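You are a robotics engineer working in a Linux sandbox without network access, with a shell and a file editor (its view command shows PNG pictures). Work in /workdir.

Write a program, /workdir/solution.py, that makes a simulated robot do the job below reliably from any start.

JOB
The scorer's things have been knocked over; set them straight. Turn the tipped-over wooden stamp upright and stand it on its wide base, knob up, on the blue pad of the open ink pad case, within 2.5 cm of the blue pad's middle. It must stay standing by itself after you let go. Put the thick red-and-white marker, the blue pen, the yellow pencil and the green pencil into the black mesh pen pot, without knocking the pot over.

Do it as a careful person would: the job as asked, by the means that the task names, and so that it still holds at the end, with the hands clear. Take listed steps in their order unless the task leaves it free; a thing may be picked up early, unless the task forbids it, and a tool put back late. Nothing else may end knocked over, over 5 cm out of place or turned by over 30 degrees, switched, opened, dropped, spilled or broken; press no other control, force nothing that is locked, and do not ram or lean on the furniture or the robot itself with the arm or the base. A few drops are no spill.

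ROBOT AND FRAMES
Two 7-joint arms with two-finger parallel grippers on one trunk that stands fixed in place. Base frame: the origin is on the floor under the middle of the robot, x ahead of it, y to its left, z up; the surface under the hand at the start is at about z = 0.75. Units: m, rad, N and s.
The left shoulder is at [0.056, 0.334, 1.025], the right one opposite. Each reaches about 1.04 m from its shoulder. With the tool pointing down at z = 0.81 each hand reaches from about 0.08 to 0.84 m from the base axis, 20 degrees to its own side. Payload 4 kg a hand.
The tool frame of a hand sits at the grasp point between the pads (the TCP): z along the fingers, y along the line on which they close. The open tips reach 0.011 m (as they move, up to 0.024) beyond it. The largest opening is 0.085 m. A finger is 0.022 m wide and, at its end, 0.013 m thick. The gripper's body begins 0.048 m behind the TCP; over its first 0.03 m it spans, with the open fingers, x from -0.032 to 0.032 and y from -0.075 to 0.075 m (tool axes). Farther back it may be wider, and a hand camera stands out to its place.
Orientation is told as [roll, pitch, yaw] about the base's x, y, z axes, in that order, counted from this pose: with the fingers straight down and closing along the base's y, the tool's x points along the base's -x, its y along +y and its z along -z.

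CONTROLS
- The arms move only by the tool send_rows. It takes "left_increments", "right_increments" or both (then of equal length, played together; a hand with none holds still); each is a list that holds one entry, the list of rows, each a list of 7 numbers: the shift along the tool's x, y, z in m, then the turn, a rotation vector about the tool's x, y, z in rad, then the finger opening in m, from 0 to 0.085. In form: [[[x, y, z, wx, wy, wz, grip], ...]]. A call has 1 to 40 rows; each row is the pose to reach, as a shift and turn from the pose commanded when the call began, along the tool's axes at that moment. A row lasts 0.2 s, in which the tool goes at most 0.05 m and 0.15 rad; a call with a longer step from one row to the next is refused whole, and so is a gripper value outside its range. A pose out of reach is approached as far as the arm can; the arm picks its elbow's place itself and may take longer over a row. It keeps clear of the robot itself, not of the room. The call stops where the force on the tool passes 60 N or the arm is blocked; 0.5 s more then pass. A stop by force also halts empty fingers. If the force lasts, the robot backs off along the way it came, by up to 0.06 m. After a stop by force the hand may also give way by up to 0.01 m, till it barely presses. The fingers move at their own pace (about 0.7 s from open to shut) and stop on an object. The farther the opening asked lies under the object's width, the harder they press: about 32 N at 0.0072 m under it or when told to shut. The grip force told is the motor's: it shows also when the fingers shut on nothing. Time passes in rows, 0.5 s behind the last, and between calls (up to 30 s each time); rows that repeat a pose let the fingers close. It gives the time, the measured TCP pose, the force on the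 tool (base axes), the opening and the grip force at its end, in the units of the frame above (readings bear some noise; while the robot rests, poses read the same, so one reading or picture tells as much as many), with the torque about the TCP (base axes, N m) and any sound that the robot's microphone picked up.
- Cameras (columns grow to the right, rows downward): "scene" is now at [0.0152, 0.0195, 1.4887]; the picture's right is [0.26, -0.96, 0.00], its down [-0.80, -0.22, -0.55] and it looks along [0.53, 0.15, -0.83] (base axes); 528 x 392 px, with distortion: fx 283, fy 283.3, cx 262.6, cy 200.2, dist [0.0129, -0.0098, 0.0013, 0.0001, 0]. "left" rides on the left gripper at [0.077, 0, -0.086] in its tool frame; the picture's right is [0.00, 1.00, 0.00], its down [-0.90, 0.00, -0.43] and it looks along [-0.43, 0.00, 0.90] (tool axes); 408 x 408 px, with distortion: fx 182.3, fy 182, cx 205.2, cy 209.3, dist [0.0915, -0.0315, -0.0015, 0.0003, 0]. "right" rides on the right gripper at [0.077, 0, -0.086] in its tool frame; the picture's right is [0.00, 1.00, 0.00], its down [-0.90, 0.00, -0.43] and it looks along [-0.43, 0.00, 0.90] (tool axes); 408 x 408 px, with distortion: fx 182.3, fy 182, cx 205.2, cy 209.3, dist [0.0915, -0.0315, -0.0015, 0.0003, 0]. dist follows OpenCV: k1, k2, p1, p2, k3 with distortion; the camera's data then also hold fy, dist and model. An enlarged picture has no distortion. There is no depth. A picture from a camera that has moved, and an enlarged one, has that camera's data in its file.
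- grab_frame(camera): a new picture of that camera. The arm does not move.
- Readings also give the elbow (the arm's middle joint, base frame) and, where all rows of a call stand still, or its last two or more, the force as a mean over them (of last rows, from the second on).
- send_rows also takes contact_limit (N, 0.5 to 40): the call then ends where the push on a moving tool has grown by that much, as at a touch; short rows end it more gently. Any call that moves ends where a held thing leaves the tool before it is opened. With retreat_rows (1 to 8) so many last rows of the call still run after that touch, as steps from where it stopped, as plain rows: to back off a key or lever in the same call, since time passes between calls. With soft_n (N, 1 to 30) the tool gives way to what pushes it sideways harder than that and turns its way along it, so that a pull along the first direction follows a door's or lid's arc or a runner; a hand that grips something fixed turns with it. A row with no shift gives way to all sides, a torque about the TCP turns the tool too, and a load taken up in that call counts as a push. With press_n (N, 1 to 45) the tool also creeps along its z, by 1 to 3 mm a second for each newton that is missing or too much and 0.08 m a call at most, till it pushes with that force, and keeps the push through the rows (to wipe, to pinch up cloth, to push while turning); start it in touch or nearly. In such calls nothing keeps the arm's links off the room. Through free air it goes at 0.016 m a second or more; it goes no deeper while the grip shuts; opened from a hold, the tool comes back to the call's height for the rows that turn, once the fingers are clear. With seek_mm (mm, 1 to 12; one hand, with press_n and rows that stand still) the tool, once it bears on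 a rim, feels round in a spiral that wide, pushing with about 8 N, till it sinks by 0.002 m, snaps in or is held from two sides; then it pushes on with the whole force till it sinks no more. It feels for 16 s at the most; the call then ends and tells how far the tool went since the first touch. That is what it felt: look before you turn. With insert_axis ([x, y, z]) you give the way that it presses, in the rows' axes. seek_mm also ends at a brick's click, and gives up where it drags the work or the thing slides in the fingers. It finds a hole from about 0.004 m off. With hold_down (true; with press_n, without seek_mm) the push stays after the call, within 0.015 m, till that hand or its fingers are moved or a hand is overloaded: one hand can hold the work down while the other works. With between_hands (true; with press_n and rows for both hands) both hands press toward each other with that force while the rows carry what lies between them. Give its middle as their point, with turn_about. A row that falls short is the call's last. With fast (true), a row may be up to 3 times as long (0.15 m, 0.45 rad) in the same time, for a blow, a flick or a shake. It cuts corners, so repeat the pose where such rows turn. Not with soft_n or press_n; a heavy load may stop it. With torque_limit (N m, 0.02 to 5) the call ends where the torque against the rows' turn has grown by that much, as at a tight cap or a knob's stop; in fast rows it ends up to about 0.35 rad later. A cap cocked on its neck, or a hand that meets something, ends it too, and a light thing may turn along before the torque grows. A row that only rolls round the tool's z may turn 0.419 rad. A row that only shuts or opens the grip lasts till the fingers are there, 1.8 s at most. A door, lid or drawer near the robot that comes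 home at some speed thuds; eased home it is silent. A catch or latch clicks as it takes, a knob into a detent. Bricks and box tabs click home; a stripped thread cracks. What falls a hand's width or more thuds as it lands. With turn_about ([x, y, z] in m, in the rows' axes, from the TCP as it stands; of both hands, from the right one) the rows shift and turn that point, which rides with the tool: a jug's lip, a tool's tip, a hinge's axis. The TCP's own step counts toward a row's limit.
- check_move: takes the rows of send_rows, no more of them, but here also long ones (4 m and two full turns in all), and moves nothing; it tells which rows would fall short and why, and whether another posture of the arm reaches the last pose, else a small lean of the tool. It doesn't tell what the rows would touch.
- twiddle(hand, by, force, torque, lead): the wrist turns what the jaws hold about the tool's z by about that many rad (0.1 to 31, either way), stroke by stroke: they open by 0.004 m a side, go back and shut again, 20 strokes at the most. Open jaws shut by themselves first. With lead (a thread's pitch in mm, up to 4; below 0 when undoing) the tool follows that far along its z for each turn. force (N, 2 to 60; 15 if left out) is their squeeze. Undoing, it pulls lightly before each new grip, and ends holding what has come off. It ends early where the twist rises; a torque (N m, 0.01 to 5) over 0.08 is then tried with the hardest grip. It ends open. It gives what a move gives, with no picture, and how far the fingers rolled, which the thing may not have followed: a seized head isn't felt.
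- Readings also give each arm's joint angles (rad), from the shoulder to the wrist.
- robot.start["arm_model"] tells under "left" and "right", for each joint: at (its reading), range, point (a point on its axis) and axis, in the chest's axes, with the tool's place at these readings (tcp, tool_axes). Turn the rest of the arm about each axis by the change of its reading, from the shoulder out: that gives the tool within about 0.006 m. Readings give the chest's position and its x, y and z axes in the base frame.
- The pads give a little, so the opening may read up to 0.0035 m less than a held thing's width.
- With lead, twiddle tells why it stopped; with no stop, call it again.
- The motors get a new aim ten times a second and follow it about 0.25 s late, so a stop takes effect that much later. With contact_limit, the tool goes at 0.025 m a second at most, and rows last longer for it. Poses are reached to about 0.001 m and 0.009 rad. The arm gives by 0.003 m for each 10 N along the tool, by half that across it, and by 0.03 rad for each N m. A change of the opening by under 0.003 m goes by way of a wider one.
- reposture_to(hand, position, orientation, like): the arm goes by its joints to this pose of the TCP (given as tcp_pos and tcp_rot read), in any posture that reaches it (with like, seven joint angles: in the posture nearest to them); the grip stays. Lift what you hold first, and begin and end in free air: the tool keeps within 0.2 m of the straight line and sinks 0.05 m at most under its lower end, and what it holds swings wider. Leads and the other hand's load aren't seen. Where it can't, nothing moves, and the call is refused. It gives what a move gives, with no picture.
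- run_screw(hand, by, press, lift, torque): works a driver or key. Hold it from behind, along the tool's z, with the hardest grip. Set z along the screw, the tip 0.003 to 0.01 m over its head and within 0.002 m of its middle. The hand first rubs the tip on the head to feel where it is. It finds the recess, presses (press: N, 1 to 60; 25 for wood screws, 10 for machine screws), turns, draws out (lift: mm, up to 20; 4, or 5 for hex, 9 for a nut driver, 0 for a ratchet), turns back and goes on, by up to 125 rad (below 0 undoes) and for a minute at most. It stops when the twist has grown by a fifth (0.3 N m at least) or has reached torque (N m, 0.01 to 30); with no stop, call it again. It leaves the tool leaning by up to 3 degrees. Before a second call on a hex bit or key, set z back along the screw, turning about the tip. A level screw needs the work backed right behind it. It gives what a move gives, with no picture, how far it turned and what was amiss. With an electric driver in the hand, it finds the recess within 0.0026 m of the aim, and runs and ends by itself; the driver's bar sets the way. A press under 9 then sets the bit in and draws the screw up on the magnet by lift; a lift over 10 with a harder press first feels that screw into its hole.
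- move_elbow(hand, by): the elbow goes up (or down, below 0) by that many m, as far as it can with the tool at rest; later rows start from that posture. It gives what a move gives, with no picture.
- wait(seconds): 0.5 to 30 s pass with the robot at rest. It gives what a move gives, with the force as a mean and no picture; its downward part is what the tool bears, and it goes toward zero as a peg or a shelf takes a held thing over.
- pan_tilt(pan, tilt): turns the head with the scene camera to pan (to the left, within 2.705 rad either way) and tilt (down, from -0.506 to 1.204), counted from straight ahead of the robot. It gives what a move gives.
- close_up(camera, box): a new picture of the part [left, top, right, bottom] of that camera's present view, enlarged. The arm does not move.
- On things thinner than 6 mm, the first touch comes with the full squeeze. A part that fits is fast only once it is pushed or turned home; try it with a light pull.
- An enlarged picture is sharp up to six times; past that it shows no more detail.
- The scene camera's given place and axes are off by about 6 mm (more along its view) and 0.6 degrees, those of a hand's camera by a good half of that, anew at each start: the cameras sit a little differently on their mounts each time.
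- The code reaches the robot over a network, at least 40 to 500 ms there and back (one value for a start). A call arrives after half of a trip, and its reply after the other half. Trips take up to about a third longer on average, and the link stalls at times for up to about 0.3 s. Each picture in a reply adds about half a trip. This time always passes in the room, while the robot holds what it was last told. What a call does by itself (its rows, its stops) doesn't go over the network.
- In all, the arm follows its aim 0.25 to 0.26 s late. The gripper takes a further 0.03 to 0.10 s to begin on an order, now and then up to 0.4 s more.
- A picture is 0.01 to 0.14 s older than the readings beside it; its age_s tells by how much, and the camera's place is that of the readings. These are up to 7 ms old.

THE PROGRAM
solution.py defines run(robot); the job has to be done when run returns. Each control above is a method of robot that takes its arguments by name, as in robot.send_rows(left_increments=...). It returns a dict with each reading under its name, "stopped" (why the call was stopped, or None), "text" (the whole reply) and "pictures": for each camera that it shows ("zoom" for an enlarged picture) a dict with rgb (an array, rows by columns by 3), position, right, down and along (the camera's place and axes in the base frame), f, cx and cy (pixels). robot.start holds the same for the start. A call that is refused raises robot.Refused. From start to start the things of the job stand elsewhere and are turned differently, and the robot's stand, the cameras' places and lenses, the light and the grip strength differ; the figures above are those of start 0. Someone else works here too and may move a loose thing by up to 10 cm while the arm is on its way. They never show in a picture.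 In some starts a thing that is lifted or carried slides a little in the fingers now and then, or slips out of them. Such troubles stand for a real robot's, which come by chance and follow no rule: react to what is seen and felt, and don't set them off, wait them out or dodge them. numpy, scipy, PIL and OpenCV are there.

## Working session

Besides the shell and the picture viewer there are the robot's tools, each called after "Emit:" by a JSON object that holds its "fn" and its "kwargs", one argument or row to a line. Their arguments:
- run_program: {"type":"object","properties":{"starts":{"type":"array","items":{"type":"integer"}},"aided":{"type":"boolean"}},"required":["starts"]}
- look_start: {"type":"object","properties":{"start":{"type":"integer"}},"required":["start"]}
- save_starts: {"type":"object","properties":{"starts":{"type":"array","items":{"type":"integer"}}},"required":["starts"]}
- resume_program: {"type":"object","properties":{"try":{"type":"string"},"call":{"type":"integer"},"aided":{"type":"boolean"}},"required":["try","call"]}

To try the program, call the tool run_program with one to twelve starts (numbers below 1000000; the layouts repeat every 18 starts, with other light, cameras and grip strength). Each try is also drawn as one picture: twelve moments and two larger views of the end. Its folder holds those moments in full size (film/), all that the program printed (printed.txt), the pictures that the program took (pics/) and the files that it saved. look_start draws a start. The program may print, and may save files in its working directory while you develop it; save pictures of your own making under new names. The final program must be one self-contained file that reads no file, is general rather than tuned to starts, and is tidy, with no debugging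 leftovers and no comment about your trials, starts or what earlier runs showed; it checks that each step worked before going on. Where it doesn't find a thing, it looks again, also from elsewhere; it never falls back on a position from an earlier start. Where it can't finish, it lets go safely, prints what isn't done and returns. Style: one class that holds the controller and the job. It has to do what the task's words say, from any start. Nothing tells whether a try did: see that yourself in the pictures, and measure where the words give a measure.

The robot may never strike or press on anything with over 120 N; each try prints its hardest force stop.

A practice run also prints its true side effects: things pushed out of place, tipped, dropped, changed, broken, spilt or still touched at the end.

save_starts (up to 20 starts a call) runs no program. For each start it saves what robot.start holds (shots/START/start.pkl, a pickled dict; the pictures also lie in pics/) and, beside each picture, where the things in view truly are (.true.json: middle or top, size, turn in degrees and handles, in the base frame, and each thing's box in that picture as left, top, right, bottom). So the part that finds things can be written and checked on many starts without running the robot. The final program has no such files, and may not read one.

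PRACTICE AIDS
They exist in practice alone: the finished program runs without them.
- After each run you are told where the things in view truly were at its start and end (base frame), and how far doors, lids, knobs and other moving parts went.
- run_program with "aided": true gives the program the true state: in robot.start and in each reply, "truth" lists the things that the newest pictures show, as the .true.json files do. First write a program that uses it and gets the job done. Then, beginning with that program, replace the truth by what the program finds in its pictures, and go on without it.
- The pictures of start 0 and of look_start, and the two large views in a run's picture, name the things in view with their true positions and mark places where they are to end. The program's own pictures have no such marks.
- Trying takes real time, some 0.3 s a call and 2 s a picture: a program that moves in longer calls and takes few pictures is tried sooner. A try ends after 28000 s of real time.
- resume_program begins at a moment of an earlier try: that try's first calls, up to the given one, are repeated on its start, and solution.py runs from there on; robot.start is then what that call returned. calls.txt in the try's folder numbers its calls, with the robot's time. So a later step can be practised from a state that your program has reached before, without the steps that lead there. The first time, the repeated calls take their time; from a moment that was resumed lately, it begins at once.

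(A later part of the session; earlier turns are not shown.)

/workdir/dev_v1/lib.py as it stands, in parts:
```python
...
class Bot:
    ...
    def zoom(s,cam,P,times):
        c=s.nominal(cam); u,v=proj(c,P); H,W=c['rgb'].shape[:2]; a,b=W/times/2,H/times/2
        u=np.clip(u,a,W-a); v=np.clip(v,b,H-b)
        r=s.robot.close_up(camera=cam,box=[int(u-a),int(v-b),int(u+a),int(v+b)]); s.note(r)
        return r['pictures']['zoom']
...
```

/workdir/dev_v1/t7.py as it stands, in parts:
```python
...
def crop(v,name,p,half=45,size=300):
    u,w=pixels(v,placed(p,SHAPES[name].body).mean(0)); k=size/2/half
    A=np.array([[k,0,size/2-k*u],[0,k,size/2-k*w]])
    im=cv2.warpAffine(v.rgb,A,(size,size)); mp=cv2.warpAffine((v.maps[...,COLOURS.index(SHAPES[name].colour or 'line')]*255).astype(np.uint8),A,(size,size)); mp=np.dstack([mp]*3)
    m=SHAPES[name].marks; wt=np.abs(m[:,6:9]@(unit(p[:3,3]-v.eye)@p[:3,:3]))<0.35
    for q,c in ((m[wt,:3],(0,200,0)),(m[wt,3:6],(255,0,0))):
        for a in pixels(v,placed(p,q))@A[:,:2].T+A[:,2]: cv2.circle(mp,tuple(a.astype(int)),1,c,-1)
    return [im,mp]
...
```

View /workdir/dev/m.png

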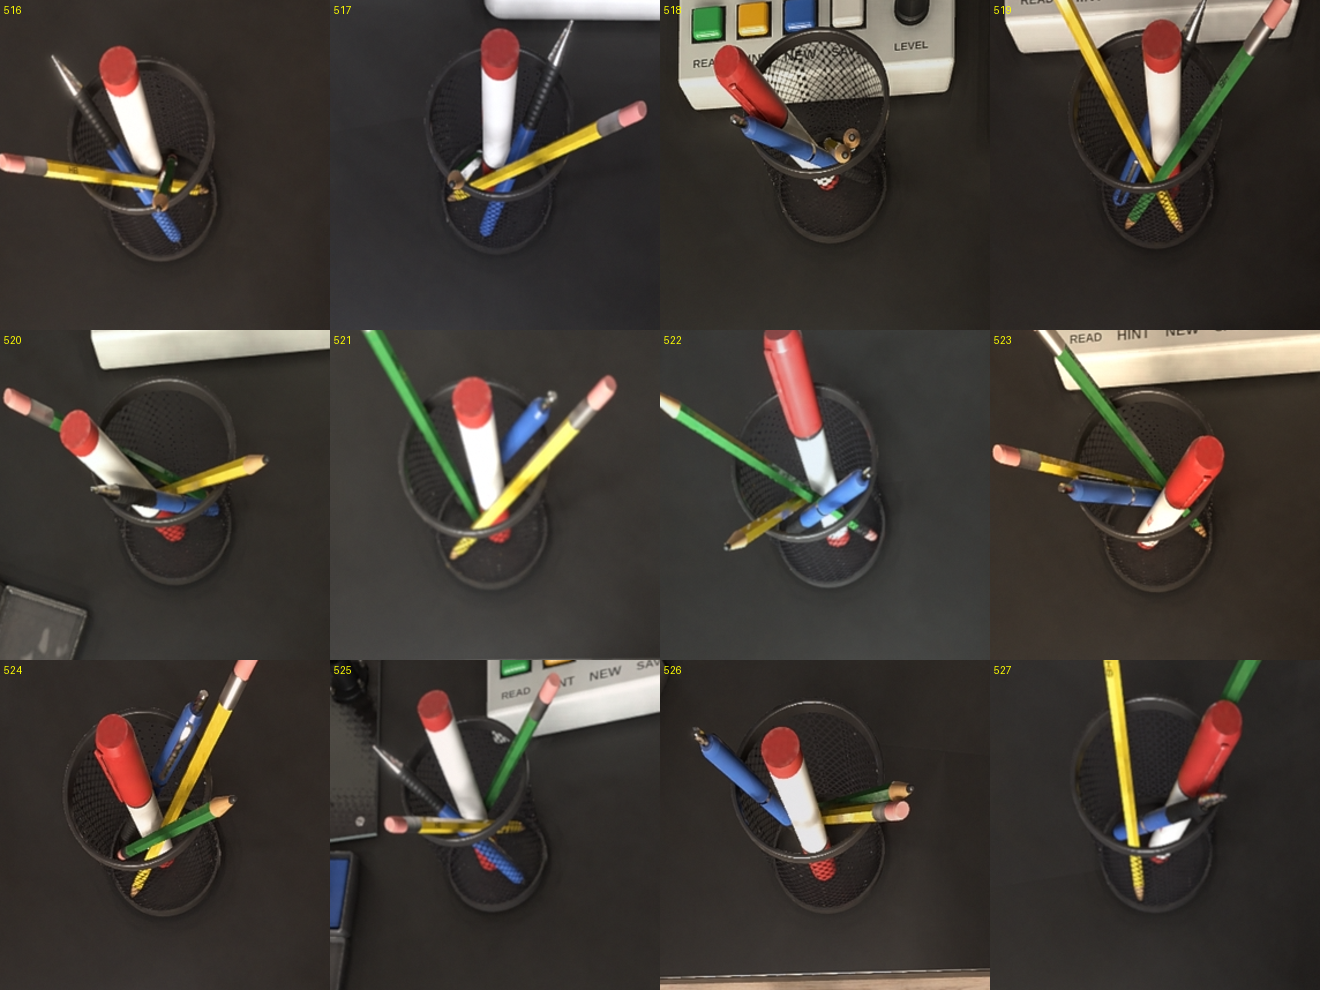

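Emit:
{"fn": "run_program", "kwargs": {
  "starts": [528,529,530,531,532,533,714,813,912,1007,2000,3006]
}}

```text
start 528: the program ran to its end; ended at 353 s after 116 calls; force stops 0; side effects: none; picture: runs/028_start528/film.png
truly, at the start (base frame, m): rubber stamp middle [0.55, 0.16, 0.766], turned 20.0 degrees; ink pad top [0.605, 0.075, 0.766], turned 174.0 degrees; marker pen middle [0.522, 0.511, 0.759], turned -101.0 degrees; pen pot middle [0.47, -0.202, 0.799], turned 77.0 degrees; pen middle [0.426, 0.32, 0.755], turned 36.0 degrees; pencil middle [0.593, -0.137, 0.754], turned -69.0 degrees; pencil middle [0.385, -0.193, 0.754], turned 85.0 degrees; dial middle [0.535, 0.251, 0.798], turned to 0.0 degrees (shut 0.0, open 355.0); kitchen timer middle [0.535, 0.251, 0.767], turned -91.0 degrees; camera shutter middle [0.773, 0.141, 1.225], slid to 0.022 (shut 0.0, open 0.022); top brick middle [0.725, 0.164, 0.787], turned -92.0 degrees; ink pad middle [0.601, 0.039, 0.76], turned 174.0 degrees; middle brick middle [0.725, 0.164, 0.777], turned -92.0 degrees; disc middle [0.728, 0.224, 0.756], turned -40.0 degrees; lower brick middle [0.725, 0.164, 0.768], turned -92.0 degrees; block middle [0.717, 0.164, 0.758], turned -92.0 degrees
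truly, at the end (base frame, m): rubber stamp middle [0.607, 0.074, 0.805], turned -3.0 degrees; ink pad top [0.605, 0.075, 0.766], turned 174.0 degrees; marker pen middle [0.478, -0.217, 0.821], turned -57.0 degrees; pen pot middle [0.47, -0.202, 0.799], turned 77.0 degrees; pen middle [0.465, -0.207, 0.813], turned 101.0 degrees; pencil middle [0.467, -0.208, 0.83], turned 77.0 degrees; pencil middle [0.467, -0.183, 0.827], turned 134.0 degrees
truly, parts that move: dial turns from 0 (shut) to 355 (open) degrees: 0 at the start, 0 to 0 on the way, 0 at the end; camera shutter slides from 0 (shut) to 22 (open) mm: 22 at the start, 22 to 22 on the way, 22 at the end; read key slides from 0 (shut) to 2 (open) mm: -0 at the start, -0 to -0 on the way, -0 at the end; new key slides from 0 (shut) to 2 (open) mm: -0 at the start, -0 to -0 on the way, -0 at the end; hint key slides from 0 (shut) to 2 (open) mm: -0 at the start, -0 to -0 on the way, -0 at the end; save key slides from 0 (shut) to 2 (open) mm: -0 at the start, -0 to -0 on the way, -0 at the end; level dial turns from 0 (shut) to 70 (open) degrees: 0 at the start, 0 to 0 on the way, 0 at the end
All is in its place.

start 529: the program ran to its end; ended at 518 s after 201 calls; force stops 0; side effects: none; picture: runs/028_start529/film.png
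truly, at the start (base frame, m): rubber stamp middle [0.594, 0.104, 0.772], turned 9.0 degrees; ink pad top [0.645, 0.036, 0.766], turned 128.0 degrees; marker pen middle [0.597, 0.314, 0.759], turned 124.0 degrees; pen pot middle [0.468, -0.228, 0.799], turned -69.0 degrees; pen middle [0.631, 0.49, 0.755], turned -122.0 degrees; pencil middle [0.676, -0.37, 0.754], turned 80.0 degrees; pencil middle [0.545, -0.401, 0.754], turned 53.0 degrees; dial middle [0.585, 0.201, 0.798], turned to 0.0 degrees (shut 0.0, open 355.0); kitchen timer middle [0.585, 0.201, 0.767], turned -89.0 degrees; ink pad middle [0.617, 0.014, 0.76], turned 128.0 degrees
truly, at the end (base frame, m): rubber stamp middle [0.642, 0.046, 0.804], turned 128.0 degrees; ink pad top [0.645, 0.036, 0.766], turned 128.0 degrees; marker pen middle [0.483, -0.239, 0.821], turned 149.0 degrees; pen pot middle [0.468, -0.228, 0.799], turned -69.0 degrees; pen middle [0.467, -0.236, 0.813], turned -63.0 degrees; pencil middle [0.456, -0.212, 0.827], turned -93.0 degrees; pencil middle [0.454, -0.23, 0.829], turned -143.0 degrees
truly, parts that move: dial turns from 0 (shut) to 355 (open) degrees: 0 at the start, 0 to 0 on the way, 0 at the end; read key slides from 0 (shut) to 2 (open) mm: -0 at the start, -0 to -0 on the way, -0 at the end; hint key slides from 0 (shut) to 2 (open) mm: -0 at the start, -0 to -0 on the way, -0 at the end; new key slides from 0 (shut) to 2 (open) mm: -0 at the start, -0 to -0 on the way, -0 at the end; save key slides from 0 (shut) to 2 (open) mm: -0 at the start, -0 to -0 on the way, -0 at the end; level dial turns from 0 (shut) to 70 (open) degrees: 0 at the start, 0 to 0 on the way, 0 at the end
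The marker has slipped out of the fingers.
The yellow pencil has slipped out of the fingers.
All is in its place.

start 530: the program ran to its end; ended at 364 s after 128 calls; force stops 0; side effects: none; picture: runs/028_start530/film.png
truly, at the start (base frame, m): rubber stamp middle [0.598, 0.128, 0.766], turned 22.0 degrees; ink pad top [0.589, 0.015, 0.765], turned -89.0 degrees; marker pen middle [0.637, 0.489, 0.759], turned -20.0 degrees; pen pot middle [0.638, -0.234, 0.799], turned -167.0 degrees; pen middle [0.528, 0.619, 0.755], turned 9.0 degrees; pencil middle [0.483, -0.29, 0.754], turned 88.0 degrees; pencil middle [0.614, -0.327, 0.754], turned -11.0 degrees; ink pad middle [0.625, 0.016, 0.76], turned -89.0 degrees; dial middle [0.585, 0.2, 0.798], turned to 0.0 degrees (shut 0.0, open 355.0); camera shutter middle [0.823, 0.091, 1.225], slid to 0.022 (shut 0.0, open 0.022); kitchen timer middle [0.585, 0.2, 0.767], turned -90.0 degrees
truly, at the end (base frame, m): rubber stamp middle [0.585, 0.015, 0.804], turned 90.0 degrees; ink pad top [0.589, 0.015, 0.765], turned -89.0 degrees; marker pen middle [0.655, -0.247, 0.821], turned 117.0 degrees; pen pot middle [0.638, -0.234, 0.799], turned -167.0 degrees; pen middle [0.643, -0.23, 0.813], turned 179.0 degrees; pencil middle [0.644, -0.257, 0.831], turned 130.0 degrees; pencil middle [0.617, -0.234, 0.827], turned 47.0 degrees
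truly, parts that move: dial turns from 0 (shut) to 355 (open) degrees: 0 at the start, 0 to 0 on the way, 0 at the end; camera shutter slides from 0 (shut) to 22 (open) mm: 22 at the start, 22 to 22 on the way, 22 at the end; level dial turns from 0 (shut) to 70 (open) degrees: 0 at the start, 0 to 0 on the way, 0 at the end; save key slides from 0 (shut) to 2 (open) mm: -0 at the start, -0 to -0 on the way, -0 at the end; new key slides from 0 (shut) to 2 (open) mm: -0 at the start, -0 to -0 on the way, -0 at the end; read key slides from 0 (shut) to 2 (open) mm: -0 at the start, -0 to -0 on the way, -0 at the end; hint key slides from 0 (shut) to 2 (open) mm: -0 at the start, -0 to -0 on the way, -0 at the end
All is in its place.

start 531: the program ran to its end; ended at 340 s after 134 calls; force stops 0; side effects: none; picture: runs/028_start531/film.png
truly, at the start (base frame, m): rubber stamp middle [0.6, 0.11, 0.766], turned 20.0 degrees; ink pad top [0.519, -0.048, 0.764], turned -161.0 degrees; marker pen middle [0.572, 0.521, 0.759], turned 142.0 degrees; pen pot middle [0.472, -0.344, 0.799], turned 86.0 degrees; pen middle [0.634, 0.356, 0.755], turned 175.0 degrees; pencil middle [0.661, -0.348, 0.754], turned 92.0 degrees; pencil middle [0.581, -0.363, 0.754], turned 119.0 degrees; dial middle [0.585, 0.201, 0.798], turned to 0.0 degrees (shut 0.0, open 355.0); kitchen timer middle [0.585, 0.201, 0.767], turned -91.0 degrees; camera shutter middle [0.823, 0.091, 1.225], slid to 0.022 (shut 0.0, open 0.022); ink pad middle [0.531, -0.082, 0.758], turned -161.0 degrees
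truly, at the end (base frame, m): rubber stamp middle [0.521, -0.045, 0.803], turned 19.0 degrees; ink pad top [0.519, -0.048, 0.764], turned -161.0 degrees; marker pen middle [0.468, -0.337, 0.815], turned 162.0 degrees; pen pot middle [0.472, -0.344, 0.799], turned 86.0 degrees; pen middle [0.484, -0.346, 0.814], turned 46.0 degrees; pencil middle [0.485, -0.36, 0.827], turned -16.0 degrees; pencil middle [0.472, -0.362, 0.826], turned 123.0 degrees
truly, parts that move: dial turns from 0 (shut) to 355 (open) degrees: 0 at the start, 0 to 0 on the way, 0 at the end; camera shutter slides from 0 (shut) to 22 (open) mm: 22 at the start, 22 to 22 on the way, 22 at the end; read key slides from 0 (shut) to 2 (open) mm: -0 at the start, -0 to -0 on the way, -0 at the end; hint key slides from 0 (shut) to 2 (open) mm: -0 at the start, -0 to -0 on the way, -0 at the end; new key slides from 0 (shut) to 2 (open) mm: -0 at the start, -0 to -0 on the way, -0 at the end; save key slides from 0 (shut) to 2 (open) mm: -0 at the start, -0 to -0 on the way, -0 at the end; level dial turns from 0 (shut) to 70 (open) degrees: 0 at the start, 0 to 0 on the way, 0 at the end
All is in its place.

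start 532: the program ran to its end; ended at 430 s after 143 calls; force stops 0; side effects: none; picture: runs/028_start532/film.png
truly, at the start (base frame, m): rubber stamp middle [0.55, 0.11, 0.766], turned 20.0 degrees; ink pad top [0.417, -0.169, 0.764], turned -16.0 degrees; marker pen middle [0.609, 0.22, 0.759], turned 100.0 degrees; pen pot middle [0.406, -0.28, 0.799], turned -88.0 degrees; pen middle [0.471, 0.438, 0.755], turned -47.0 degrees; pencil middle [0.625, -0.264, 0.754], turned 85.0 degrees; pencil middle [0.475, -0.365, 0.754], turned 176.0 degrees; ink pad middle [0.427, -0.134, 0.758], turned -16.0 degrees; dial middle [0.535, 0.201, 0.798], turned to 0.0 degrees (shut 0.0, open 355.0); kitchen timer middle [0.535, 0.201, 0.767], turned -91.0 degrees; top brick middle [0.725, 0.114, 0.787], turned -92.0 degrees
truly, at the end (base frame, m): rubber stamp middle [0.412, -0.168, 0.803], turned -20.0 degrees; ink pad top [0.417, -0.169, 0.764], turned -16.0 degrees; marker pen middle [0.39, -0.29, 0.82], turned -164.0 degrees; pen pot middle [0.406, -0.28, 0.799], turned -88.0 degrees; pen middle [0.415, -0.282, 0.813], turned 106.0 degrees; pencil middle [0.422, -0.271, 0.827], turned 1.0 degrees; pencil middle [0.397, -0.284, 0.834], turned -75.0 degrees
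truly, parts that move: dial turns from 0 (shut) to 355 (open) degrees: 0 at the start, 0 to 0 on the way, 0 at the end; read key slides from 0 (shut) to 2 (open) mm: -0 at the start, -0 to -0 on the way, -0 at the end; hint key slides from 0 (shut) to 2 (open) mm: -0 at the start, -0 to -0 on the way, -0 at the end; new key slides from 0 (shut) to 2 (open) mm: -0 at the start, -0 to -0 on the way, -0 at the end; save key slides from 0 (shut) to 2 (open) mm: -0 at the start, -0 to -0 on the way, -0 at the end; level dial turns from 0 (shut) to 70 (open) degrees: 0 at the start, 0 to 0 on the way, 0 at the end
All is in its place.

start 533: the program ran to its end; ended at 364 s after 138 calls; force stops 0; side effects: none; picture: runs/028_start533/film.png
truly, at the start (base frame, m): rubber stamp middle [0.586, 0.151, 0.789], turned 14.0 degrees; ink pad top [0.624, 0.018, 0.764], turned 5.0 degrees; marker pen middle [0.468, 0.432, 0.759], turned -5.0 degrees; pen pot middle [0.653, -0.216, 0.799], turned -131.0 degrees; pen middle [0.65, 0.51, 0.755], turned 148.0 degrees; pencil middle [0.657, -0.42, 0.754], turned 81.0 degrees; pencil middle [0.577, -0.372, 0.754], turned -58.0 degrees; dial middle [0.585, 0.2, 0.798], turned to 0.0 degrees (shut 0.0, open 355.0); kitchen timer middle [0.585, 0.2, 0.767], turned -90.0 degrees; camera shutter middle [0.823, 0.091, 1.225], slid to 0.022 (shut 0.0, open 0.022); ink pad middle [0.621, 0.054, 0.758], turned 5.0 degrees
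truly, at the end (base frame, m): rubber stamp middle [0.626, 0.026, 0.803], turned 5.0 degrees; ink pad top [0.624, 0.018, 0.764], turned 5.0 degrees; marker pen middle [0.654, -0.196, 0.82], turned 81.0 degrees; pen pot middle [0.652, -0.211, 0.799], turned -130.0 degrees; pen middle [0.641, -0.217, 0.814], turned 148.0 degrees; pencil middle [0.65, -0.23, 0.827], turned -126.0 degrees; pencil middle [0.642, -0.194, 0.827], turned -105.0 degrees
truly, parts that move: dial turns from 0 (shut) to 355 (open) degrees: 0 at the start, 0 to 0 on the way, 0 at the end; camera shutter slides from 0 (shut) to 22 (open) mm: 22 at the start, 22 to 22 on the way, 22 at the end; read key slides from 0 (shut) to 2 (open) mm: -0 at the start, -0 to -0 on the way, -0 at the end; hint key slides from 0 (shut) to 2 (open) mm: -0 at the start, -0 to -0 on the way, -0 at the end; new key slides from 0 (shut) to 2 (open) mm: -0 at the start, -0 to -0 on the way, -0 at the end; save key slides from 0 (shut) to 2 (open) mm: -0 at the start, -0 to -0 on the way, -0 at the end; level dial turns from 0 (shut) to 70 (open) degrees: 0 at the start, 0 to 0 on the way, 0 at the end
The blue pen has slipped out of the fingers.
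All is in its place.

start 714: the program ran to its end; ended at 461 s after 153 calls; force stops 0; side effects: none; picture: runs/028_start714/film.png
truly, at the start (base frame, m): rubber stamp middle [0.586, 0.177, 0.766], turned 11.0 degrees; ink pad top [0.541, 0.079, 0.764], turned -108.0 degrees; marker pen middle [0.598, 0.617, 0.759], turned -2.0 degrees; pen pot middle [0.531, -0.174, 0.799], turned 35.0 degrees; pen middle [0.481, 0.315, 0.755], turned 109.0 degrees; pencil middle [0.654, -0.306, 0.754], turned -18.0 degrees; pencil middle [0.505, -0.35, 0.754], turned -90.0 degrees; dial middle [0.585, 0.25, 0.798], turned to 0.0 degrees (shut 0.0, open 355.0); kitchen timer middle [0.585, 0.25, 0.767], turned -90.0 degrees; ink pad middle [0.575, 0.068, 0.758], turned -108.0 degrees; top brick middle [0.775, 0.164, 0.787], turned -92.0 degrees; middle brick middle [0.775, 0.164, 0.777], turned -92.0 degrees; disc middle [0.778, 0.224, 0.756], turned -40.0 degrees; lower brick middle [0.775, 0.164, 0.768], turned -92.0 degrees; block middle [0.767, 0.164, 0.758], turned -92.0 degrees
truly, at the end (base frame, m): rubber stamp middle [0.54, 0.082, 0.803], turned 71.0 degrees; ink pad top [0.541, 0.079, 0.764], turned -108.0 degrees; marker pen middle [0.527, -0.171, 0.822], turned 26.0 degrees; pen pot middle [0.531, -0.174, 0.799], turned 35.0 degrees; pen middle [0.527, -0.157, 0.815], turned 171.0 degrees; pencil middle [0.536, -0.157, 0.826], turned -78.0 degrees; pencil middle [0.549, -0.177, 0.826], turned 20.0 degrees
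truly, parts that move: dial turns from 0 (shut) to 355 (open) degrees: 0 at the start, 0 to 0 on the way, 0 at the end; read key slides from 0 (shut) to 2 (open) mm: -0 at the start, -0 to -0 on the way, -0 at the end; new key slides from 0 (shut) to 2 (open) mm: -0 at the start, -0 to -0 on the way, -0 at the end; hint key slides from 0 (shut) to 2 (open) mm: -0 at the start, -0 to -0 on the way, -0 at the end; save key slides from 0 (shut) to 2 (open) mm: -0 at the start, -0 to -0 on the way, -0 at the end; level dial turns from 0 (shut) to 70 (open) degrees: 0 at the start, 0 to 0 on the way, 0 at the end; kitchen scale tare button slides from 0 (shut) to 2 (open) mm: -0 at the start, -0 to -0 on the way, -0 at the end
All is in its place.

start 813: the program ran to its end; ended at 423 s after 161 calls; force stops 0; side effects: none; picture: runs/028_start813/film.png
truly, at the start (base frame, m): rubber stamp middle [0.651, 0.214, 0.766], turned 22.0 degrees; ink pad top [0.692, 0.112, 0.764], turned 83.0 degrees; marker pen middle [0.518, 0.589, 0.759], turned -45.0 degrees; pen pot middle [0.7, -0.073, 0.799], turned -5.0 degrees; pen middle [0.635, 0.694, 0.755], turned 122.0 degrees; pencil middle [0.627, -0.246, 0.754], turned -57.0 degrees; pencil middle [0.532, -0.115, 0.754], turned -73.0 degrees; dial middle [0.635, 0.301, 0.798], turned to 0.0 degrees (shut 0.0, open 355.0); kitchen timer middle [0.635, 0.301, 0.767], turned -91.0 degrees
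truly, at the end (base frame, m): rubber stamp middle [0.686, 0.113, 0.803], turned 83.0 degrees; ink pad top [0.692, 0.111, 0.764], turned 83.0 degrees; marker pen middle [0.694, -0.074, 0.822], turned -45.0 degrees; pen pot middle [0.7, -0.073, 0.799], turned -5.0 degrees; pen middle [0.693, -0.063, 0.814], turned -176.0 degrees; pencil middle [0.703, -0.057, 0.825], turned -81.0 degrees; pencil middle [0.722, -0.06, 0.833], turned -127.0 degrees
truly, parts that move: dial turns from 0 (shut) to 355 (open) degrees: 0 at the start, 0 to 0 on the way, 0 at the end; level dial turns from 0 (shut) to 70 (open) degrees: 0 at the start, 0 to 0 on the way, 0 at the end; read key slides from 0 (shut) to 2 (open) mm: -0 at the start, -0 to -0 on the way, -0 at the end; hint key slides from 0 (shut) to 2 (open) mm: -0 at the start, -0 to -0 on the way, -0 at the end; new key slides from 0 (shut) to 2 (open) mm: -0 at the start, -0 to -0 on the way, -0 at the end; save key slides from 0 (shut) to 2 (open) mm: -0 at the start, -0 to -0 on the way, -0 at the end
All is in its place.

start 912: the program ran to its end; ended at 476 s after 162 calls; force stops 0; side effects: none; picture: runs/028_start912/film.png
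truly, at the start (base frame, m): rubber stamp middle [0.586, 0.177, 0.766], turned 11.0 degrees; ink pad top [0.541, 0.079, 0.764], turned -108.0 degrees; marker pen middle [0.598, 0.617, 0.759], turned -2.0 degrees; pen pot middle [0.531, -0.174, 0.799], turned 35.0 degrees; pen middle [0.481, 0.315, 0.755], turned 109.0 degrees; pencil middle [0.654, -0.306, 0.754], turned -18.0 degrees; pencil middle [0.505, -0.35, 0.754], turned -90.0 degrees; dial middle [0.585, 0.25, 0.798], turned to 0.0 degrees (shut 0.0, open 355.0); ink pad middle [0.575, 0.068, 0.758], turned -108.0 degrees; kitchen timer middle [0.585, 0.25, 0.767], turned -90.0 degrees
truly, at the end (base frame, m): rubber stamp middle [0.543, 0.08, 0.803], turned 72.0 degrees; ink pad top [0.541, 0.079, 0.764], turned -108.0 degrees; marker pen middle [0.529, -0.171, 0.822], turned -49.0 degrees; pen pot middle [0.531, -0.174, 0.799], turned 35.0 degrees; pen middle [0.517, -0.164, 0.816], turned -144.0 degrees; pencil middle [0.528, -0.191, 0.825], turned 50.0 degrees; pencil middle [0.546, -0.157, 0.829], turned 95.0 degrees
truly, parts that move: dial turns from 0 (shut) to 355 (open) degrees: 0 at the start, 0 to 0 on the way, 0 at the end; read key slides from 0 (shut) to 2 (open) mm: -0 at the start, -0 to -0 on the way, -0 at the end; hint key slides from 0 (shut) to 2 (open) mm: -0 at the start, -0 to -0 on the way, -0 at the end; new key slides from 0 (shut) to 2 (open) mm: -0 at the start, -0 to -0 on the way, -0 at the end; save key slides from 0 (shut) to 2 (open) mm: -0 at the start, -0 to -0 on the way, -0 at the end; level dial turns from 0 (shut) to 70 (open) degrees: 0 at the start, 0 to 0 on the way, 0 at the end; kitchen scale tare button slides from 0 (shut) to 2 (open) mm: -0 at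 the start, -0 to -0 on the way, -0 at the end
All is in its place.

start 1007: the program ran to its end; ended at 429 s after 145 calls; force stops 0; side effects: none; picture: runs/028_start1007/film.png
truly, at the start (base frame, m): rubber stamp middle [0.621, 0.119, 0.766], turned 55.0 degrees; ink pad top [0.545, 0.058, 0.764], turned 73.0 degrees; marker pen middle [0.456, 0.337, 0.759], turned 109.0 degrees; pen pot middle [0.516, -0.214, 0.799], turned -134.0 degrees; pen middle [0.528, 0.592, 0.755], turned 44.0 degrees; pencil middle [0.61, -0.418, 0.754], turned 74.0 degrees; pencil middle [0.457, -0.385, 0.754], turned 118.0 degrees; ink pad middle [0.51, 0.069, 0.758], turned 73.0 degrees; dial middle [0.585, 0.2, 0.798], turned to -0.0 degrees (shut 0.0, open 355.0)
truly, at the end (base frame, m): rubber stamp middle [0.544, 0.057, 0.803], turned 38.0 degrees; ink pad top [0.545, 0.058, 0.764], turned 73.0 degrees; marker pen middle [0.521, -0.232, 0.821], turned 118.0 degrees; pen pot middle [0.516, -0.214, 0.799], turned -134.0 degrees; pen middle [0.523, -0.198, 0.818], turned -75.0 degrees; pencil middle [0.535, -0.226, 0.84], turned -83.0 degrees; pencil middle [0.531, -0.212, 0.825], turned 173.0 degrees
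truly, parts that move: dial turns from 0 (shut) to 355 (open) degrees: -0 at the start, -0 to -0 on the way, -0 at the end; camera shutter slides from 0 (shut) to 22 (open) mm: 22 at the start, 22 to 22 on the way, 22 at the end; read key slides from 0 (shut) to 2 (open) mm: -0 at the start, -0 to -0 on the way, -0 at the end; hint key slides from 0 (shut) to 2 (open) mm: -0 at the start, -0 to -0 on the way, -0 at the end; new key slides from 0 (shut) to 2 (open) mm: -0 at the start, -0 to -0 on the way, -0 at the end; save key slides from 0 (shut) to 2 (open) mm: -0 at the start, -0 to -0 on the way, -0 at the end; level dial turns from 0 (shut) to 70 (open) degrees: 0 at the start, 0 to 0 on the way, 0 at the end
All is in its place.

start 2000: the program ran to its end; ended at 346 s after 123 calls; force stops 0; side effects: none; picture: runs/028_start2000/film.png
truly, at the start (base frame, m): rubber stamp middle [0.6, 0.218, 0.769], turned 29.0 degrees; ink pad top [0.641, 0.123, 0.766], turned 24.0 degrees; marker pen middle [0.54, 0.689, 0.759], turned 130.0 degrees; pen pot middle [0.533, -0.095, 0.799], turned 71.0 degrees; pen middle [0.604, 0.492, 0.755], turned 10.0 degrees; pencil middle [0.622, -0.26, 0.754], turned 34.0 degrees; pencil middle [0.432, -0.18, 0.754], turned -96.0 degrees; dial middle [0.585, 0.3, 0.798], turned to 0.0 degrees (shut 0.0, open 355.0); kitchen timer middle [0.585, 0.3, 0.767], turned -90.0 degrees; camera shutter middle [0.823, 0.191, 1.225], slid to 0.022 (shut 0.0, open 0.022)
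truly, at the end (base frame, m): rubber stamp middle [0.643, 0.121, 0.805], turned 41.0 degrees; ink pad top [0.642, 0.124, 0.766], turned 24.0 degrees; marker pen middle [0.538, -0.077, 0.819], turned -118.0 degrees; pen pot middle [0.533, -0.095, 0.799], turned 71.0 degrees; pen middle [0.528, -0.095, 0.813], turned -44.0 degrees; pencil middle [0.539, -0.112, 0.826], turned 77.0 degrees; pencil middle [0.513, -0.092, 0.827], turned 138.0 degrees
truly, parts that move: dial turns from 0 (shut) to 355 (open) degrees: 0 at the start, 0 to 0 on the way, 0 at the end; camera shutter slides from 0 (shut) to 22 (open) mm: 22 at the start, 22 to 22 on the way, 22 at the end; read key slides from 0 (shut) to 2 (open) mm: -0 at the start, -0 to -0 on the way, -0 at the end; hint key slides from 0 (shut) to 2 (open) mm: -0 at the start, -0 to -0 on the way, -0 at the end; new key slides from 0 (shut) to 2 (open) mm: -0 at the start, -0 to -0 on the way, -0 at the end; save key slides from 0 (shut) to 2 (open) mm: -0 at the start, -0 to -0 on the way, -0 at the end; level dial turns from 0 (shut) to 70 (open) degrees: 0 at the start, 0 to 0 on the way, 0 at the end
All is in its place.

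start 3006: the program ran to its end; ended at 404 s after 159 calls; force stops 0; side effects: none; picture: runs/028_start3006/film.png
truly, at the start (base frame, m): rubber stamp middle [0.546, 0.219, 0.766], turned 9.0 degrees; ink pad top [0.499, 0.173, 0.764], turned 100.0 degrees; marker pen middle [0.609, 0.703, 0.759], turned -171.0 degrees; pen pot middle [0.5, -0.107, 0.799], turned 94.0 degrees; pen middle [0.43, 0.348, 0.755], turned 80.0 degrees; pencil middle [0.532, -0.298, 0.754], turned -165.0 degrees; pencil middle [0.401, -0.142, 0.754], turned 115.0 degrees; dial middle [0.535, 0.301, 0.798], turned to 0.0 degrees (shut 0.0, open 355.0); kitchen timer middle [0.535, 0.301, 0.767], turned -91.0 degrees; ink pad middle [0.463, 0.167, 0.758], turned 100.0 degrees; top brick middle [0.725, 0.214, 0.787], turned -92.0 degrees; middle brick middle [0.725, 0.214, 0.777], turned -92.0 degrees; disc middle [0.728, 0.274, 0.756], turned -40.0 degrees; lower brick middle [0.725, 0.214, 0.768], turned -92.0 degrees; block middle [0.717, 0.214, 0.758], turned -92.0 degrees; white wire middle [0.75, 0.55, 0.754]
truly, at the end (base frame, m): rubber stamp middle [0.5, 0.175, 0.803], turned 108.0 degrees; ink pad top [0.499, 0.173, 0.764], turned 100.0 degrees; marker pen middle [0.507, -0.122, 0.82], turned -49.0 degrees; pen pot middle [0.5, -0.107, 0.799], turned 94.0 degrees; pen middle [0.494, -0.108, 0.813], turned 42.0 degrees; pencil middle [0.476, -0.108, 0.83], turned -126.0 degrees; pencil middle [0.493, -0.088, 0.827], turned -23.0 degrees
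truly, parts that move: dial turns from 0 (shut) to 355 (open) degrees: 0 at the start, 0 to 0 on the way, 0 at the end; read key slides from 0 (shut) to 2 (open) mm: -0 at the start, -0 to -0 on the way, -0 at the end; hint key slides from 0 (shut) to 2 (open) mm: -0 at the start, -0 to -0 on the way, -0 at the end; level dial turns from 0 (shut) to 70 (open) degrees: 0 at the start, 0 to 0 on the way, 0 at the end; new key slides from 0 (shut) to 2 (open) mm: -0 at the start, -0 to -0 on the way, -0 at the end; save key slides from 0 (shut) to 2 (open) mm: -0 at the start, -0 to -0 on the way, -0 at the end; kitchen scale tare button slides from 0 (shut) to 2 (open) mm: -0 at the start, -0 to -0 on the way, -0 at the end
All is in its place.
```

```bash
cd /workdir; python3 - <<'EOF'
import glob
from PIL import Image, ImageDraw
rs=sorted(glob.glob('/workdir/runs/028_start*')); W=250
im=Image.new('RGB',(6*W,4*W))
for i,r in enumerate(rs):
    for j,k in enumerate((-2,-1)):
        p=Image.open(sorted(glob.glob(r+'/pics/*zoom.png'))[k]).convert('RGB'); w=p.size[0]
        p=p.crop((w*.15,w*.05,w*.85,w*.75)).resize((W,W)); ImageDraw.Draw(p).text((4,4),r.split('start')[1],fill='yellow'); im.paste(p,(((2*i+j)%6)*W,((2*i+j)//6)*W))
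im.save('/workdir/dev/m.png')
EOF
cmp solution.py runs/028_start531/solution.py && cmp solution.py runs/027_start516/solution.py && echo same; cat runs/02[78]_*/printed.txt | sort | uniq -c; grep -l slipped runs/02[78]_*/printed.txt | wc -l; grep -n '#' solution.py | grep -v -- '-----' | cut -c1-130
```

```text
same
     24 All is in its place.
      3 The blue pen has slipped out of the fingers.
      4 The marker has slipped out of the fingers.
      4 The yellow pencil has slipped out of the fingers.
6
16:# The robot.
24:PINCH = np.array([0.0, 0.0, 0.015])  # where the finger tips hold a thing
27:# The things, with their sizes in m.
36:# Half length, radius, and the coloured stretches (from, to, colour), the telling one first.
47:# The least share of its outline that a picture has to show of a thing.
51:SIGHTS = 18  # lines of sight to half a turn, for which the outlines are kept
53:# The map of heights over the desk: its corner, cell size and number of cells.
56:# How far behind the desk's front edge dark things, and tall things, may stand.
59:# Where the two cameras look from, as (x, left camera's y, right camera's y).
61:SLANT = 0.13  # how far the second close view of a thing is from the first
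62:# Shift and turn for each row.
233:        shadow = np.zeros((400, 400), np.uint8)  # in pixels of 0.5 mm
267:    # The body lies a little over the rim, to keep the fingers off it.
294:    ridge *= 1 - 2 * (cv2.GaussianBlur(bright, (0, 0), 4) > 0.55)  # dark lines on light ground
639:    # Top end, lean in degrees, place on the axis, depth of the tips, width, cost.
680:        self.poses = {}  # where each thing was last seen
682:        self.misses = []  # tool poses in which a grasp has failed
683:        self.front = None  # x of the desk's front edge
684:        self.clutter = np.zeros(MAP_SIZE, bool)  # the cells that are taken now
685:        self.suspect = np.zeros(MAP_SIZE, bool)  # and those that were in any picture
1022:        # A lost stamp has to fall clear of the fingers, or they would drag it along.
1115:            plan.direct = False  # the pen may have pivoted, so it has to be gripped anew
```

View /workdir/dev/m.png

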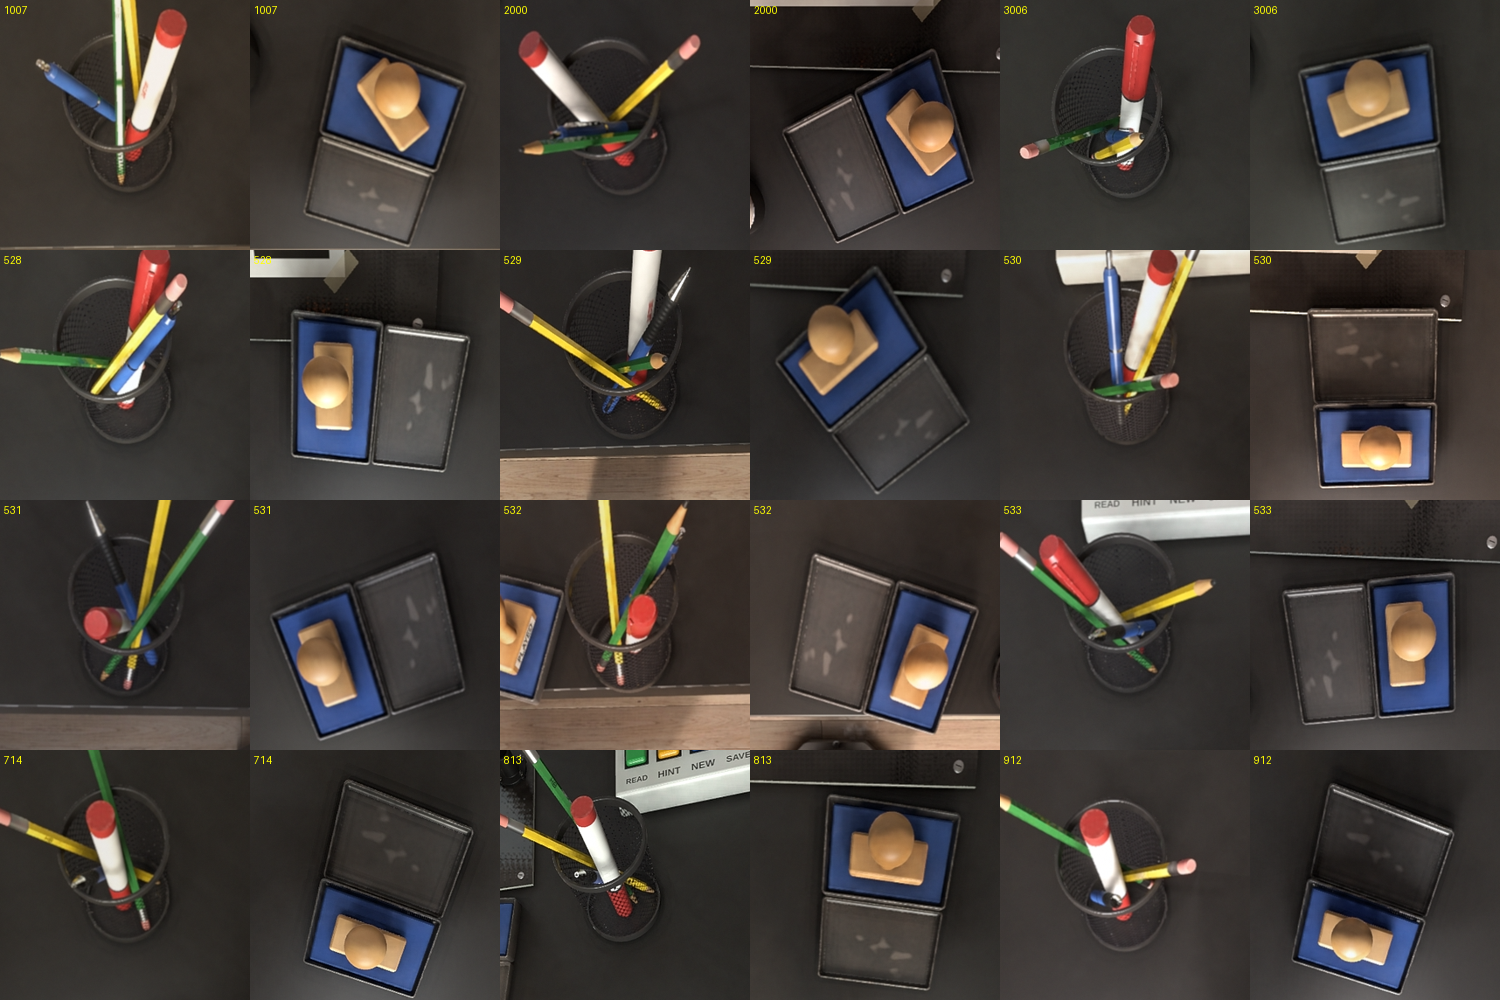

